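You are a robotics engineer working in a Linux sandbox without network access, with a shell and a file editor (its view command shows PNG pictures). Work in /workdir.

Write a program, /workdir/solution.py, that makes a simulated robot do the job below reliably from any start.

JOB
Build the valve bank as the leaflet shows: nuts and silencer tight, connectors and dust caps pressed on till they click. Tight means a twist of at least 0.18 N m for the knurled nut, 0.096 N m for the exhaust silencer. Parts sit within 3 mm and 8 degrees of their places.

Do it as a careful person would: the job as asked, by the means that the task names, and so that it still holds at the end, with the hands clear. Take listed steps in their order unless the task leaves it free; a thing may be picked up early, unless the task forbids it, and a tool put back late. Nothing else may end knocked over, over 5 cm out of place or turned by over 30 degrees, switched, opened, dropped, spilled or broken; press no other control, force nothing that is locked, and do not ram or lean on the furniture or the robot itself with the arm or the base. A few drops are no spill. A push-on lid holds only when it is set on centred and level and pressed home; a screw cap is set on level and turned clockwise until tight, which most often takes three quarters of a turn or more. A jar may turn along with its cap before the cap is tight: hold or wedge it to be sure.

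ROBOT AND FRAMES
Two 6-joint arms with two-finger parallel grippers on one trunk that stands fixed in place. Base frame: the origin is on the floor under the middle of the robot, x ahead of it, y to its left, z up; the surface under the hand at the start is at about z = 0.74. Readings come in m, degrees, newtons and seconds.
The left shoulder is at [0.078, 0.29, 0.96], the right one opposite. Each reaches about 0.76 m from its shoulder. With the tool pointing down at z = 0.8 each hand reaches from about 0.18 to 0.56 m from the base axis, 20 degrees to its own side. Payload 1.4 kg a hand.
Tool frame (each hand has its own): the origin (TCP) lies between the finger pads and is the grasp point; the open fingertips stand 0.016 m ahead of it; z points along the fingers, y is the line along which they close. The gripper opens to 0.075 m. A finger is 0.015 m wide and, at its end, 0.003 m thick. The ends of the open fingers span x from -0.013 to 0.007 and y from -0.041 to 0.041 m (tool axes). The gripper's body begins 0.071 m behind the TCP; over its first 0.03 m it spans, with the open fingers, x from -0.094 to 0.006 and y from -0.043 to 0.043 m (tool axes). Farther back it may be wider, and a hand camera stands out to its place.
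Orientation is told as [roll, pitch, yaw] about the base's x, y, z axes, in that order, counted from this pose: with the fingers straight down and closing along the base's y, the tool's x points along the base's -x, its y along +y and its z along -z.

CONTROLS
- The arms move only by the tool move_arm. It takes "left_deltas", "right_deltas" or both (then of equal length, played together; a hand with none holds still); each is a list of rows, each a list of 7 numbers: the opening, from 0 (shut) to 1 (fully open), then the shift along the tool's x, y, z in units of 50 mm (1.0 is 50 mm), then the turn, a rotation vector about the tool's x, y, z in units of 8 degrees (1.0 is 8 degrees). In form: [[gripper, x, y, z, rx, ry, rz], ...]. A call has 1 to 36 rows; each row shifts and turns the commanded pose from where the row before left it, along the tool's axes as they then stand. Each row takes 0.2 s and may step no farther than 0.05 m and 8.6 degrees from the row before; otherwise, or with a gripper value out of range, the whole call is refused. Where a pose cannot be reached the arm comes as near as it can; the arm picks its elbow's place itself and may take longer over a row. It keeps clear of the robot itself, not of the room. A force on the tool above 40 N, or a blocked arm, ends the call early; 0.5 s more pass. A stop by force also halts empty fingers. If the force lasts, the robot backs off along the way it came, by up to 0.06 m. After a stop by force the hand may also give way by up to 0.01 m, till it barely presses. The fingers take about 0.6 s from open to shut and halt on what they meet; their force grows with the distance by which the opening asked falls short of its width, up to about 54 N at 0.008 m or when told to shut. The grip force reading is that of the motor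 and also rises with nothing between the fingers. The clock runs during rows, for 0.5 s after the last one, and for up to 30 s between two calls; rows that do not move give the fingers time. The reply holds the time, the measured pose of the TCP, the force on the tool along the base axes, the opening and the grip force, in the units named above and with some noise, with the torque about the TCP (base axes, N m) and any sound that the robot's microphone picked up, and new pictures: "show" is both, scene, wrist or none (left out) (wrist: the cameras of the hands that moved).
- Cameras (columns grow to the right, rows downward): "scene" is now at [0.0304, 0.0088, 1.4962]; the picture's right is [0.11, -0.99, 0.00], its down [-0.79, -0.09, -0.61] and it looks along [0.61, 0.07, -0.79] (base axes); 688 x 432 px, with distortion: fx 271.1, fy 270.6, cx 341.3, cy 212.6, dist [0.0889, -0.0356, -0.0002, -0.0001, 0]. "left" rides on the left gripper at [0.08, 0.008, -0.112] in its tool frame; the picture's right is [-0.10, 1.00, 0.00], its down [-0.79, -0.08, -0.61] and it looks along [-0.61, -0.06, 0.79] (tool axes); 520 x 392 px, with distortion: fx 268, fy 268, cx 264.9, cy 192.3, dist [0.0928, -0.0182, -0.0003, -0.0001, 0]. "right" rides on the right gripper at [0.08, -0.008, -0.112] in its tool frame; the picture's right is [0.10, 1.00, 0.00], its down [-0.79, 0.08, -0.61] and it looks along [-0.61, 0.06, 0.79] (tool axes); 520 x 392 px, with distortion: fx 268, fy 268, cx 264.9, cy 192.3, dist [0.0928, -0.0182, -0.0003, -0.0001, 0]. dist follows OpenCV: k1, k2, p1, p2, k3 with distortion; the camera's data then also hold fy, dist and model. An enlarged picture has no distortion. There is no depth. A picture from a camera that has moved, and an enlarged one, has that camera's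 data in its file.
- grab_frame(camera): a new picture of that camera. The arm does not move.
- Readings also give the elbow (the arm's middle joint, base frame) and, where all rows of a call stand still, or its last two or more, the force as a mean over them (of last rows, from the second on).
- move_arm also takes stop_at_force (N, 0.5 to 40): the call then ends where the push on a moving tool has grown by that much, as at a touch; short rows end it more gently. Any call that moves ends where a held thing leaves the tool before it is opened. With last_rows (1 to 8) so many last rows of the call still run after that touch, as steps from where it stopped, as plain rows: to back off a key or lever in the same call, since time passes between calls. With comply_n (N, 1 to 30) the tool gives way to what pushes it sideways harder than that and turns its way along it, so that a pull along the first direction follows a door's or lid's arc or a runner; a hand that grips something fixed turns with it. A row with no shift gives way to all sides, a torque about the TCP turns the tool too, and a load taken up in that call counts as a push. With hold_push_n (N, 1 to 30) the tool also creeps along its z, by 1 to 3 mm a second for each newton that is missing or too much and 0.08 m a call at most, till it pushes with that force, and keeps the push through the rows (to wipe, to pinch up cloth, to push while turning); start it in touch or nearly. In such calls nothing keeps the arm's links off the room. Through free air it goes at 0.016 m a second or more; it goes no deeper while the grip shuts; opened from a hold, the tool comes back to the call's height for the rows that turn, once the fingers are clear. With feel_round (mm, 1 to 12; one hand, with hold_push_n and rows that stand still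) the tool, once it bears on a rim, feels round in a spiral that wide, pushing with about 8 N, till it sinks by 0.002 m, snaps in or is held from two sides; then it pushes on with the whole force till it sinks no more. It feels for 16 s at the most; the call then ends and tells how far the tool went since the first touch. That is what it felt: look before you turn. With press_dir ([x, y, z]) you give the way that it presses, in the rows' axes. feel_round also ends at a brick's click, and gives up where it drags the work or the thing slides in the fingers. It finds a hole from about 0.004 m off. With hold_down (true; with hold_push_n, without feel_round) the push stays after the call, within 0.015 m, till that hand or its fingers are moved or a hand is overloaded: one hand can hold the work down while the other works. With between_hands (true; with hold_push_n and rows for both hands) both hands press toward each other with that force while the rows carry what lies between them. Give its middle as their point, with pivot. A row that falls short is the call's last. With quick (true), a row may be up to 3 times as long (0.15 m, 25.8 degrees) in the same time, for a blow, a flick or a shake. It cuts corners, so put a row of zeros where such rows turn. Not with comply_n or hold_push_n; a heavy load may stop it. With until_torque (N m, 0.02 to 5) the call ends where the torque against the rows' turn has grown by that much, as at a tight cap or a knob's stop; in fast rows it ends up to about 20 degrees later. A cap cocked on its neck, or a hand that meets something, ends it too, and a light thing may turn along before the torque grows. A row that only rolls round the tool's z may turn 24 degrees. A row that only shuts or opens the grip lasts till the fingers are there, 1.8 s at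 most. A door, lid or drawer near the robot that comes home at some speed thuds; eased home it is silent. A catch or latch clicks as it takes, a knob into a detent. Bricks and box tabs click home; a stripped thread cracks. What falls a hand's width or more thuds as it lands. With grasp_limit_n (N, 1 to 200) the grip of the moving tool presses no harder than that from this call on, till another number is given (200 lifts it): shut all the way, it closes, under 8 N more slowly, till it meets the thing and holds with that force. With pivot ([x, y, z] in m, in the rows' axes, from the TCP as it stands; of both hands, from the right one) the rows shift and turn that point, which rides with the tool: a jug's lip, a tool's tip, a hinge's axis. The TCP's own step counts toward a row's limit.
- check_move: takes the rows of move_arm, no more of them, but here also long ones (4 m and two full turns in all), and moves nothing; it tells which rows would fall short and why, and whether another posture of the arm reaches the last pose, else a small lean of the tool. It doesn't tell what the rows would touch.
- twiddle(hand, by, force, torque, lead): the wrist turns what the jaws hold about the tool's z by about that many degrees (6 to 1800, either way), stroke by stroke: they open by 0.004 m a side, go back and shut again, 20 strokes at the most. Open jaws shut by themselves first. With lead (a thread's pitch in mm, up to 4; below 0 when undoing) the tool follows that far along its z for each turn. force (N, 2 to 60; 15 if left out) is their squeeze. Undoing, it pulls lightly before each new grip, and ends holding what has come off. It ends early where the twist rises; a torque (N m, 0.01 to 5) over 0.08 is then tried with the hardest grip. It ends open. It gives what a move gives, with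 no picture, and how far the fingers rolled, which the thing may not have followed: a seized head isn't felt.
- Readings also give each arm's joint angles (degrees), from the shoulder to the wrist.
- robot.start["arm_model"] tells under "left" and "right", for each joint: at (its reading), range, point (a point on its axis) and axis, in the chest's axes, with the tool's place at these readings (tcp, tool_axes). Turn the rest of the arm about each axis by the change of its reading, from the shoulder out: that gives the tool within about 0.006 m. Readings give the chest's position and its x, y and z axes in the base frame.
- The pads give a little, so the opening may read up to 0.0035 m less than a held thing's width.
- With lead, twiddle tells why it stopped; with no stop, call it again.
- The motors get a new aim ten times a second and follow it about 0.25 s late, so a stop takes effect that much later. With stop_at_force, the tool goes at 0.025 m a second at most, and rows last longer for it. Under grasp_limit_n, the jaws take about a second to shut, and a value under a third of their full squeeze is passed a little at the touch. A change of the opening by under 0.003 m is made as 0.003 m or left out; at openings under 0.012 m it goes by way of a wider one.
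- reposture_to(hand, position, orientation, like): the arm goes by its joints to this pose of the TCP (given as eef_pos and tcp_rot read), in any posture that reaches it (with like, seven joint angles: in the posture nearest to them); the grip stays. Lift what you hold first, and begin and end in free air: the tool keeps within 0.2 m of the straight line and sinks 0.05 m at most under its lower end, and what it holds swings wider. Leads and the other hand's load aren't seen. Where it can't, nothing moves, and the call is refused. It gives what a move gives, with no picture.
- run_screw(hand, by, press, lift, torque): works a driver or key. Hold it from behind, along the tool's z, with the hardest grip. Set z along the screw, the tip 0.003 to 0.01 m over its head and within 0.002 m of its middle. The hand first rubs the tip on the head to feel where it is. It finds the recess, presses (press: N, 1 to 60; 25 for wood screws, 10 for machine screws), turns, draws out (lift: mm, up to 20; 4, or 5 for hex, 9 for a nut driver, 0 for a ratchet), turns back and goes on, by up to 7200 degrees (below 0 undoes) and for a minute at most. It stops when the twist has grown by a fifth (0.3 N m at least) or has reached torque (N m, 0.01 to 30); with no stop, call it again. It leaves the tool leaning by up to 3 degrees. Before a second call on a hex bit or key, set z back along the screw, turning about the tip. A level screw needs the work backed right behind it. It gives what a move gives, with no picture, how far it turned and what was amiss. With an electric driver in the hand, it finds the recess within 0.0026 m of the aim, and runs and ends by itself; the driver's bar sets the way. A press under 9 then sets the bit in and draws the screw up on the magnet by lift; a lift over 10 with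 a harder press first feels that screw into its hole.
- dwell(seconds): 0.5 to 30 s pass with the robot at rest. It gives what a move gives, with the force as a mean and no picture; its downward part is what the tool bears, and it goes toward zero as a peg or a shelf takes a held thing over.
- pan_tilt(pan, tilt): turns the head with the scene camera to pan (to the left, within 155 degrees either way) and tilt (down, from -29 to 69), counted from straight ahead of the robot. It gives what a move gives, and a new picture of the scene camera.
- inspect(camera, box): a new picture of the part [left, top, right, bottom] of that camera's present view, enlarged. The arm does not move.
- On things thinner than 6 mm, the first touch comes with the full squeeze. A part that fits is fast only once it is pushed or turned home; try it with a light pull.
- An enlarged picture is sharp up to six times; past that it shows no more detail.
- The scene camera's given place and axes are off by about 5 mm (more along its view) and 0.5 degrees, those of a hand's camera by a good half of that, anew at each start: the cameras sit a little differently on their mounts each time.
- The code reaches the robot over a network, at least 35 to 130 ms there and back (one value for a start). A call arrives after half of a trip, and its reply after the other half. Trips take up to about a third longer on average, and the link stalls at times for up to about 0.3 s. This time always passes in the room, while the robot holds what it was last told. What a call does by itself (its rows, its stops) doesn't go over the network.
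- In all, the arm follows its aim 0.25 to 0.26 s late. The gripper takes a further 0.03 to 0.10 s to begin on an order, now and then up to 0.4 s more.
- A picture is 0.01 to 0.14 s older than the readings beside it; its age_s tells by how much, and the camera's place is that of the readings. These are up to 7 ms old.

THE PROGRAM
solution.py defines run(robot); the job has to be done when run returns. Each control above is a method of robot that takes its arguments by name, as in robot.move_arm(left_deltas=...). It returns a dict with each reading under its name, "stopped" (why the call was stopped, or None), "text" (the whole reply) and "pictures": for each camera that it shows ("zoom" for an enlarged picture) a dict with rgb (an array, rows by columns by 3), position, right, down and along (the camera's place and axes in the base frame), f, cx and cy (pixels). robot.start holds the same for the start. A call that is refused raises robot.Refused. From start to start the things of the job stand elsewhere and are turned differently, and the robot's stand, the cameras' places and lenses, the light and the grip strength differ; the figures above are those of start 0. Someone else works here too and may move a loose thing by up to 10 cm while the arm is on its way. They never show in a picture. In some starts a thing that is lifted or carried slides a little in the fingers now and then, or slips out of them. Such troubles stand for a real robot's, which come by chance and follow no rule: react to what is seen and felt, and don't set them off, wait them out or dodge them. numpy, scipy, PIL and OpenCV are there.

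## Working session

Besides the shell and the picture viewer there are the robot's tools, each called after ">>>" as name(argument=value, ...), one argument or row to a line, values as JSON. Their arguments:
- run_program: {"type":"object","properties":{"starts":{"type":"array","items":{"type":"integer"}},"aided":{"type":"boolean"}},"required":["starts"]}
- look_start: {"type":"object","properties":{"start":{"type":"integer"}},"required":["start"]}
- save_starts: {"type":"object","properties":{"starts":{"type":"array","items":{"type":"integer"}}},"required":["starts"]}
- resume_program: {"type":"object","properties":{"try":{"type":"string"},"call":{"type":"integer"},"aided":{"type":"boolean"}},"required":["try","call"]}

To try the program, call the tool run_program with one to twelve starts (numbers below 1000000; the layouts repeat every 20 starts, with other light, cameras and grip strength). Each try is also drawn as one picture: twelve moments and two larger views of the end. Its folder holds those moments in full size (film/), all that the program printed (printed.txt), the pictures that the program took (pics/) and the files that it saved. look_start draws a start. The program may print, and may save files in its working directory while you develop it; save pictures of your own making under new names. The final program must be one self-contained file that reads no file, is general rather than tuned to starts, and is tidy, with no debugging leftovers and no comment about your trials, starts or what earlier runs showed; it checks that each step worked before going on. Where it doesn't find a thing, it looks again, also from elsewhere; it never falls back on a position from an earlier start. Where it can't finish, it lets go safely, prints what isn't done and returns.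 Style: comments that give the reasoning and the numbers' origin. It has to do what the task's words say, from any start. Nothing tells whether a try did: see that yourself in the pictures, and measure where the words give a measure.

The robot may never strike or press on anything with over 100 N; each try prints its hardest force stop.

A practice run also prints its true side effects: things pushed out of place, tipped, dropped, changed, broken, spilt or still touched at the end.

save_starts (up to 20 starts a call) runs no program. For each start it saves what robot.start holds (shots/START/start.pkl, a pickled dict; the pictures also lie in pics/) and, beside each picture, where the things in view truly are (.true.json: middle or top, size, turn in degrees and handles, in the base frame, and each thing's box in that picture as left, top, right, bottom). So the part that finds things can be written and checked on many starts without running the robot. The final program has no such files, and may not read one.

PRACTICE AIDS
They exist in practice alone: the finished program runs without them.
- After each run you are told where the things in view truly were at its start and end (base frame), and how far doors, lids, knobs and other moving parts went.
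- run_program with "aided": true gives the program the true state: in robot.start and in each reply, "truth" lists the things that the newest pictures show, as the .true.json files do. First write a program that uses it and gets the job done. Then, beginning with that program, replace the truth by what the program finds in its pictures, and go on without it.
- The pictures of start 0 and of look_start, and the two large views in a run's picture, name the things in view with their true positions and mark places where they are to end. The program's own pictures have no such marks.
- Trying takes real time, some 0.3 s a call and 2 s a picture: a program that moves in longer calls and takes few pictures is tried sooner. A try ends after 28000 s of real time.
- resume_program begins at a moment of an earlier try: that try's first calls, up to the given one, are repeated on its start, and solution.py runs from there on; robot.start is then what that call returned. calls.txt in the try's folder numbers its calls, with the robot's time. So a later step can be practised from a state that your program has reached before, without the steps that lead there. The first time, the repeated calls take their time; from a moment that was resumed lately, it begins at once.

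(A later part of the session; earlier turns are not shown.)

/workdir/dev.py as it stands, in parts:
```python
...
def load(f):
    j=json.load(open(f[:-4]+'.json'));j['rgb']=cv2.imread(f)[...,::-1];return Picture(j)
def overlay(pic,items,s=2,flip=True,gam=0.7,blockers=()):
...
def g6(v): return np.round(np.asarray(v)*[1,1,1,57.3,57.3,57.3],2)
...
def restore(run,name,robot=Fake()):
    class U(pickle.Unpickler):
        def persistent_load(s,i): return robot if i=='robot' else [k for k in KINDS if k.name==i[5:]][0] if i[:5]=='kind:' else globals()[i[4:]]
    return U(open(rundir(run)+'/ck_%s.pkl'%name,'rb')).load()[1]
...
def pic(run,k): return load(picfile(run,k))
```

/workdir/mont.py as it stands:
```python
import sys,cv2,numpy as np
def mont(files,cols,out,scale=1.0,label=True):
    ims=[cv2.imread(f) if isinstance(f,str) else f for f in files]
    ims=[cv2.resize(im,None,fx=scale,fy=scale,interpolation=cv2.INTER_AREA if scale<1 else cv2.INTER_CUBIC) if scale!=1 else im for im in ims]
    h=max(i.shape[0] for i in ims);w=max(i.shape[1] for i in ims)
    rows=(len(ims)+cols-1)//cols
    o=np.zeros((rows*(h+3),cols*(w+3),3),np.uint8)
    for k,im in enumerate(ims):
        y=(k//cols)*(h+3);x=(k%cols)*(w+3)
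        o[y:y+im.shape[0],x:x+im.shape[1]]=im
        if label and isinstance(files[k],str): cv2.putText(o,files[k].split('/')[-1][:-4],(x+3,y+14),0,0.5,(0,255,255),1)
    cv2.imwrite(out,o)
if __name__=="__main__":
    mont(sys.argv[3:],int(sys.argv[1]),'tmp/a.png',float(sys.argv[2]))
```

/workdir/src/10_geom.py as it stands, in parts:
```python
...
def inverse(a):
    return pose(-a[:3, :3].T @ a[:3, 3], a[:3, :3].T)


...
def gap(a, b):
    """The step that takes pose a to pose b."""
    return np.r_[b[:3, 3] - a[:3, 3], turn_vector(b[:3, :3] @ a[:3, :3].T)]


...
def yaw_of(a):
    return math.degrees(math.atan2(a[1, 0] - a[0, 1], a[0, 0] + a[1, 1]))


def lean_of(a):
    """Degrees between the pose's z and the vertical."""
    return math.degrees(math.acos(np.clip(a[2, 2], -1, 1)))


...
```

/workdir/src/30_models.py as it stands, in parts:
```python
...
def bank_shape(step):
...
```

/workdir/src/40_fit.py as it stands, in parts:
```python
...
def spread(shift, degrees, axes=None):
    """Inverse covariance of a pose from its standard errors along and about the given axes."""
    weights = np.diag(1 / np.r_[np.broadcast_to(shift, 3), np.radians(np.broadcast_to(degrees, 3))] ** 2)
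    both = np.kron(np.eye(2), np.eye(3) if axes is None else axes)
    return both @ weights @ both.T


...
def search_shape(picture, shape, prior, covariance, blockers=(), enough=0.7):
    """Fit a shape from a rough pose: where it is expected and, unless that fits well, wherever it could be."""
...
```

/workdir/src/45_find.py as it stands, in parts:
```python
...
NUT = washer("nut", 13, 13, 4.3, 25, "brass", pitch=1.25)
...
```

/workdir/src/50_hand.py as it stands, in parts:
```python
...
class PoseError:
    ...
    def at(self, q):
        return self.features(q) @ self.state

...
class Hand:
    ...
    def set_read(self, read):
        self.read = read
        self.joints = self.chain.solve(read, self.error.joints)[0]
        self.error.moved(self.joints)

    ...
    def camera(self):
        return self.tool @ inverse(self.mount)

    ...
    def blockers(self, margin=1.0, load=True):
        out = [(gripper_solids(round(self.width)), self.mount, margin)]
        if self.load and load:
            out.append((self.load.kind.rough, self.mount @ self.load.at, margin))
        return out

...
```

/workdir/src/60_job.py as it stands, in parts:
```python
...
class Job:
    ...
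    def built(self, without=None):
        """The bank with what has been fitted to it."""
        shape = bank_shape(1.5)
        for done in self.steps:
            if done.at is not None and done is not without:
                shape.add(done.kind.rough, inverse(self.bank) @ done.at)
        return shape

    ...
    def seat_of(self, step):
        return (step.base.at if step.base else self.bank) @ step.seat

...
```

```bash
cd /workdir && sed -n 80,200p src/45_find.py; cat src/55_plan.py; cat src/00_head.py; tail -8 runs/020_start2/calls.txt | cut -c1-300; tail -30 runs/020_start4/cks.txt | tr '\n' ';'
```

```text
        return 0.0
    offset, weight = picture.nearest_edges(*edge_normals(picture, at, points[index], tangents[index]), 2)
    return float(np.mean(weight * np.exp(-offset ** 2 / 2)))


class Head:
    """The scene camera. The bank defines the room: the camera is placed by where it sees the bank."""

    TILT = 56.0                 # puts the bench, from 0.25 to 0.75 m ahead, in the middle of the view
    BANK_AREA = (510.0, 0.0, BLOCK_Z)

    def __init__(self, robot):
        self.robot = robot
        self.lens = Picture(robot.pan_tilt(pan=0.0, tilt=self.TILT)["pictures"]["scene"])
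        self.camera = self.lens.camera
        self.white = None

    def tile(self, point, span=500):
        box = self.lens.box_round(carry(inverse(self.camera), point), span)
        return Picture(self.robot.inspect(camera="scene", box=box)["pictures"]["zoom"])

    def find_bank(self):
        """The bank's pose, or None. It is bolted level, so its fitted height and lean correct the camera."""
        shape, back = bank_shape(2.0), inverse(self.lens.camera)
        doubt = np.linalg.inv(spread((35, 35, 7), (0.6, 0.6, 5), back[:3, :3]))
        for shift in ((0, 0, 0), (0, 130, 0), (0, -130, 0), (-100, 0, 0), (100, 0, 0)):
            guess = pose(np.add(self.BANK_AREA, shift))
            picture = self.tile(guess[:3, 3])
            fit = search_shape(picture, shape, back @ guess, doubt)
            if fit.share > 0.6:
                seen = picture.camera @ fit.at
                bank = pose((*seen[:2, 3], BLOCK_Z), yawed(yaw_of(seen)))
                self.camera = bank @ inverse(fit.at)
                bare = [(x, y, 0) for x in (-25, -15) for y in (-100, -40, -32, 32, 40, 98)]
                self.white = np.median(picture.colours(picture.pixels(carry(fit.at, bare))), axis=0)
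                return bank
        return None

    def survey(self, kinds, tiles=None):
        """The parts of these kinds that stand upright on the bench, as a list of Part."""
        found = []
        for x, y in tiles or [(x, y) for x in (390, 600) for y in (340, 0, -340)]:
            picture = self.tile((x, y, MAT_Z))
            hsv = to_hsv(picture.smooth / self.white)
            for kind in kinds:
                found += [self.examine(picture, kind, top) for top in self.tops(picture, hsv, kind)]
        parts = []
        for rating, part in sorted(found, key=lambda entry: -entry[0]):     # tiles overlap: keep the best sighting
            if rating > 0.52 and all(np.linalg.norm((part.at - other.at)[:2, 3]) > 15 for other in parts):
                parts.append(part)
        return parts

    def tops(self, picture, hsv, kind):
        """Places where the kind's rings of colour show, in a map of the plane of its top at 1 mm a pixel."""
        z = MAT_Z + kind.stand + kind.height
        frame = np.array([(0, 0), (1, 0), (1, 1), (0, 1)]) * (picture.width, picture.height)
        rays = picture.rays(frame) @ self.camera[:3, :3].T
        corners = self.camera[:2, 3] + rays[:, :2] * (z - self.camera[2, 3]) / rays[:, 2:]
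        low = corners.min(axis=0)
        size = tuple(int(v) for v in np.minimum(corners.max(axis=0) - low, 1000))
        warp = cv2.getPerspectiveTransform(np.float32(frame), np.float32(corners - low))
        radius = np.hypot(*np.mgrid[-17:18, -17:18])
        score = 1.0
        for inner, outer, colour in kind.top:
            ring = np.float32((radius >= inner) & (radius <= outer))
            score *= cv2.filter2D(cv2.warpPerspective(np.float32(has_colour(hsv, colour)), warp, size), -1, ring / ring.sum())
        score = cv2.GaussianBlur(score, (0, 0), 1.0)
        while score.max() > 0.4:
            row, column = np.unravel_index(np.argmax(score), score.shape)
            yield np.array([low[0] + column, low[1] + row, z])
            score[max(row - 18, 0):row + 19, max(column - 18, 0):column + 19] = 0

    def examine(self, picture, kind, top):
        """The best fit of the kind standing under this top: the share of its edges found, and the part."""
        back = inverse(self.camera)
        trust = spread((3, 3, 0.5), (0.5, 0.5, 6 if kind.period else 0.5), back[:3, :3])
        guesses = [back @ pose(top - kind.height * UP, yawed(yaw)) for yaw in np.arange(0, kind.period or 1, 10)]
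        guesses.sort(key=lambda at: -coverage(picture, kind.rough, at) - self.blackness(picture, kind, at))
        fits = [fit_shape([picture], kind.rough, slide_onto(picture, kind.rough, at, 12), at, trust, reaches=(6, 5, 4, 3, 2, 2))
                for at in guesses[:3]]
        best = max(fits, key=lambda fit: fit.share + self.blackness(picture, kind, fit.at))
        seen = self.camera @ best.at
        whole = picture.inside(picture.pixels(carry(best.at, kind.rough.points))).all()
        return best.share * whole, Part(kind, pose((*seen[:2, 3], MAT_Z + kind.stand), yawed(yaw_of(seen))))

    def blackness(self, picture, kind, at):
        """A bonus of up to 0.3 for a pose that puts the kind's black places on black."""
        shown = kind.black[~kind.rough.hides(kind.black, inverse(at)[:3, 3], -2.0)]
        if not len(shown):
            return 0.0
        return 0.3 * has_colour(to_hsv(picture.colours(picture.pixels(carry(at, shown))) / self.white), "black").mean()
# ---------------------------------------------------------------- choosing how to hold a part
# With the fingers straight down the arms don't reach the bank, so they lean outward. A part keeps
# its lean in the fingers from the board to its seat, so one tilt has to suit both places.

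TILTS = range(15, 55, 5)
CLEAR_Z = BLOCK_Z + TUBE_TOP        # the highest things on the bank


def grasp(kind, tilt):
    """The tool's pose in the frame of a part that it grips across y."""
    rot = hand_rot(0, tilt)
    return pose(kind.hold - rot @ FINGERTIP, rot)


def variants(kind, at):
    """The poses that this one can't be told from."""
    return [spun(at, yaw) for yaw in range(0, 360, kind.period or 10)]


def awkwardness(hand, tool, rise, opening, obstacles):
    """0 for a tool pose that is reached with ease, as is the pose rise above it; infinite if out of the question."""
    near = obstacles[(np.linalg.norm(obstacles - tool[:3, 3], axis=1) < 190) & (obstacles[:, 2] > carry(tool, FINGERTIP)[2] - 1)]
    body = gripper_solids(round(opening), True)
    if any(body.touches(carry(inverse(raised(tool, height)), near), 2.5) for height in (0, rise / 4, rise / 2)):
        return math.inf
    slack = min(hand.slack(tool), hand.slack(raised(tool, rise)))
    return max(0.0, 28 - slack) ** 2 / 30 if slack > 4 else math.inf


def best_variant(hand, kind, at, tilt, rise, opening, obstacles, liked_yaw):
    """The variant of a part's pose that is easiest to hold at this tilt, as (cost, pose)."""
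    best = (math.inf, at)
    for option in sorted(variants(kind, at), key=lambda option: abs(wrapped(yaw_of(option) - liked_yaw))):
        cost = 0.05 * abs(wrapped(yaw_of(option) - liked_yaw))
        if cost < min(best[0], 7):
            cost += awkwardness(hand, option @ grasp(kind, tilt), rise, opening, obstacles)
            best = min(best, (cost, option), key=lambda entry: entry[0])
    return best


def best_stroke(hand, kind, seat, opening, obstacles):
    """The longest easy clockwise stroke about a seat, as (tilt, first yaw, last yaw)."""
    best = (-math.inf, None)
    for tilt in TILTS:
        first = None
        for yaw in range(120, -130, -10):
            tool = pose(seat[:3, 3], yawed(yaw)) @ grasp(kind, tilt)
            if awkwardness(hand, tool, 10, opening, obstacles) > 5:
                first = None
                continue
            first = yaw if first is None else first
            merit = min(first - yaw, 140) - 1.5 * tilt - 0.1 * abs(min(first, yaw + 140) + yaw)
            best = max(best, (merit, (tilt, min(first, yaw + 140), yaw)), key=lambda entry: entry[0])
    if best[1] is None:
        raise Mishap("there is no room to turn it")
    return best[1]


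def aloft(hand, tool):
    """The pose over this one at which the hand and its load pass over everything, drawn in as far as reach demands."""
    lowest = carry(tool, FINGERTIP)[2]
    if hand.load:
        lowest = min(lowest, (tool @ hand.load.at)[2, 3] - hand.load.kind.stand)
    out = raised(tool, max(0.0, CLEAR_Z + 22 - lowest))     # a loaded arm hangs up to 10 mm low
    inward = unit((hand.chain.points[0] - out[:3, 3]) * (1, 1, 0))
    for _ in range(12):
        if hand.slack(out) > 12:
            break
        out = nudged(out, np.r_[8 * inward, 0, 0, 0])
    return out
"""Builds the valve bank."""

import functools
import math

import cv2
import numpy as np
from scipy.spatial import ConvexHull
from scipy.spatial.transform import Rotation


46 49.2 s move_arm
47 50.2 s move_arm
48 51.2 s move_arm
49 52.2 s move_arm
50 53.2 s move_arm
51 57.5 s move_arm
52 58.5 s move_arm
53 60.2 s move_arm
middle_nut_s4 903;middle_nut_s5 909;middle_nut_s6 915;middle_nut_s7 922;middle_nut_s8 931;middle_nut_s9 937;middle_nut_s10 943;middle_nut_s11 950;middle_nut_s12 960;middle_nut_s13 969;middle_nut_s14 983;middle_nut_s15 998;middle_nut 1008;right_nut_in 1031;right_nut_s0 1040;right_nut_s1 1045;right_nut_s2 1050;right_nut_s3 1056;right_nut_s4 1066;right_nut_s5 1073;right_nut_s6 1078;right_nut_s7 1084;right_nut_s8 1095;right_nut_s9 1100;right_nut_s10 1105;right_nut_s11 1110;right_nut_s12 1119;right_nut_s13 1127;right_nut_s14 1136;right_nut_s15 1146;
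```

```bash
cd /workdir && cat > t23.py <<'E'
from dev import *
f=open('runs/020_start2/calls.pkl','rb');L=[]
while True:
    try:L.append(pickle.load(f))
    except EOFError:break
for n,name,k,r in L[-4:]:
    print(n,name,{a:(np.round(b,2).tolist() if a.endswith('deltas') and len(b)<4 else len(b) if a.endswith('deltas') else b) for a,b in k.items()})
    print('   ',r['right_eef_pos'],r['right_tcp_rot'],r['right_contact_force'],r['right_ft_torque'],r['right_grip_width'],r['right_grip_force'],r['right_joint angles'],r['stopped'])
f=open('runs/020_start2/aims.pkl','rb');L=[]
while True:
    try:L.append(pickle.load(f))
    except EOFError:break
for n,side,aim,read,*_ in L[-5:]: print(n,g6(gap(read,aim)))
job,hand,step,seat,axis,yaw,end,height,idle=restore('020_start4','right_nut_s15')
p=pic('020_start4',215)
print(p.camera[:3,3],hand.camera[:3,3])
E
python3 t23.py; ls runs/020_start2/film | head -20
```

```text
50 move_arm {'right_deltas': [[0.0, 0.09, -0.03, 0.0, 0.03, 0.09, -0.03], [0.0, 0.0, 0.0, 0.0, -0.0, -0.0, -0.0]]}
    [0.4674, -0.1301, 0.8048] [2.2, -37.6, -3.2] [-1.6, -1.1, -0.7] [-0.03, 0.06, 0.02] 0.0172 16.5 [26.1, 29.0, 0.0, 116.1, 0.0, 105.3, 23.7] None
51 move_arm {'right_deltas': 11}
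    [0.471, -0.1246, 0.8011] [3.4, -35.6, -72.9] [-1.7, -1.7, 0.2] [-0.06, 0.06, 0.06] 0.0172 16.2 [31.0, 49.7, 0.0, 76.3, 59.7, 125.3, 104.6] None
52 move_arm {'right_deltas': [[0.0, -0.09, 0.05, -0.07, -0.13, -0.04, 0.0], [0.0, 0.0, 0.0, 0.0, -0.0, 0.0, 0.0]]}
    [0.4714, -0.1247, 0.8015] [3.6, -35.6, -72.9] [1.4, 1.3, 0.6] [-0.03, 0.07, -0.02] 0.0172 17.3 [31.0, 49.6, 0.0, 76.3, 59.6, 125.4, 104.6] None
53 move_arm {'right_deltas': [[0.43, 0.0, 0.0, 0.0, 0.0, 0.0, 0.0], [0.43, 0.0, 0.0, 0.0, 0.0, 0.0, 0.0]]}
    [0.4649, -0.1277, 0.8022] [2.1, -35.8, -71.9] [-2.2, -1.4, 0.2] [0.94, -1.29, 0.76] 0.0317 0.0 [31.1, 49.0, 0.0, 77.3, 60.4, 125.3, 104.4] stopped in row 2 (right hand): the arm was blocked (hand on something outside); the commanded pose is now the measured one
49 [-0.73 -1.61 -4.34 -0.28 -0.03 -0.36]
50 [-3.38 -3.15 -5.72 -0.94  1.04 -0.1 ]
51 [-2.85  0.94 -5.37  0.05  0.93 -0.56]
52 [-0.4   0.1  -0.4  -0.05  0.16 -0.12]
53 [ 6.1   3.1  -1.1   0.51 -0.95 -0.24]
[ 465.6 -182.7  944.6] [ 466.47 -190.55  942.7 ]
00_0s.png
01_1s.png
02_6s.png
03_12s.png
04_17s.png
05_23s.png
06_35s.png
07_41s.png
08_46s.png
09_52s.png
10_58s.png
11_60s.png
```

```bash
cd /workdir && cat > t24.py <<'E'
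from dev import *
job,hand,step,seat,axis,yaw,end,height,idle=restore('020_start4','right_nut_s15')
p=pic('020_start4',215);z=pic('020_start4',216)
hand.load=None;hand.width=40
# read pose at the picture
rest=inverse(hand.lens.camera)
import pickle
f=open('runs/020_start4/aims.pkl','rb');L=[]
while True:
    try:L.append(pickle.load(f))
    except EOFError:break
for e in L[-8:]: print(e[0],e[3][:3,3],e[8][:3,3])
hand.rest=hand.rest
hand.set_read(p.camera@inverse(hand.nominal_mount)@np.eye(4)@np.eye(4) if 0 else p.camera@hand.nominal_mount);hand.aim=hand.read
back=inverse(hand.camera)
sh=job.built()
bl=hand.blockers()+[(NUT.rough,back@seat,0.5)]
fit=search_shape(p,sh,back@job.bank,np.linalg.inv(spread(2,0.5)),bl)
print(fit.share,fit.count,g6(gap(job.bank,hand.camera@fit.at)))
fit2=search_shape(p,bank_shape(1.5),back@job.bank,np.linalg.inv(spread(2,0.5)),bl+[(s.kind.rough,back@s.at,0.5) for s in job.steps if s.at is not None])
print(fit2.share,fit2.count,g6(gap(job.bank,hand.camera@fit2.at)))
for F in (fit,fit2):
  nf=search_shape(z,NUT.shape,F.at@step.seat,np.linalg.inv(spread(2,(1,1,1))),hand.blockers())
  print('nut',nf.share,(inverse(F.at@step.seat)@nf.at)[:3,3])
cv2.imwrite('tmp/a.png',overlay(p,[(sh,fit.at)],3,blockers=bl,flip=False))
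for s in job.steps:
    if s.at is not None: print(s.name,(inverse(job.seat_of(s))@s.at)[:3,3],round(lean_of(s.at),1),round(yaw_of(s.at),1))
E
python3 t24.py
```

```text
1137 [493.3 -80.  856.7] [491.55 -82.9  856.43]
1138 [493.8 -79.4 857.4] [491.82 -82.43 856.73]
1139 [493.3 -79.7 857.5] [491.25 -82.69 856.85]
1140 [496.  -78.1 860.2] [493.27 -83.6  859.86]
1144 [493.7 -78.3 856.6] [490.66 -84.06 856.01]
1145 [495.1 -78.9 857.7] [491.97 -84.46 857.02]
1146 [496.2 -79.3 857.2] [493.13 -84.81 856.45]
1147 [510.2 -83.3 859.5] [506.84 -86.05 857.73]
0.5451127819548872 2128 [-0.21 -0.07 -1.34  0.08 -0.17  0.  ]
0.6899641577060932 558 [-0.3  -3.44 -1.33  0.   -0.29 -0.01]
nut 0.8508771929824561 [ 1.42 -1.92  2.11]
nut 0.8508771929824561 [1.68 1.3  2.07]
silencer [0. 0. 0.] 0.0 0.2
left dust cap [0. 0. 0.] 0.0 0.4
middle dust cap [0. 0. 0.] 0.0 0.4
right dust cap [0. 0. 0.] 0.0 0.4
left spacer [0. 0. 0.] 0.0 0.4
middle spacer [0. 0. 0.] 0.0 0.4
right spacer [0. 0. 0.] 0.0 0.4
left coil [ 1.24  0.03 -0.92] 0.3 -0.8
middle coil [ 0.49  0.19 -0.23] 0.4 -0.6
right coil [ 1.09 -0.12 -0.72] 1.5 0.1
left seal ring [0. 0. 0.] 0.0 0.4
middle seal ring [0. 0. 0.] 0.0 0.4
right seal ring [0. 0. 0.] 0.0 -9.6
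left nut [0. 0. 0.] 0.0 -5.7
middle nut [0. 0. 0.] 0.0 78.2
```

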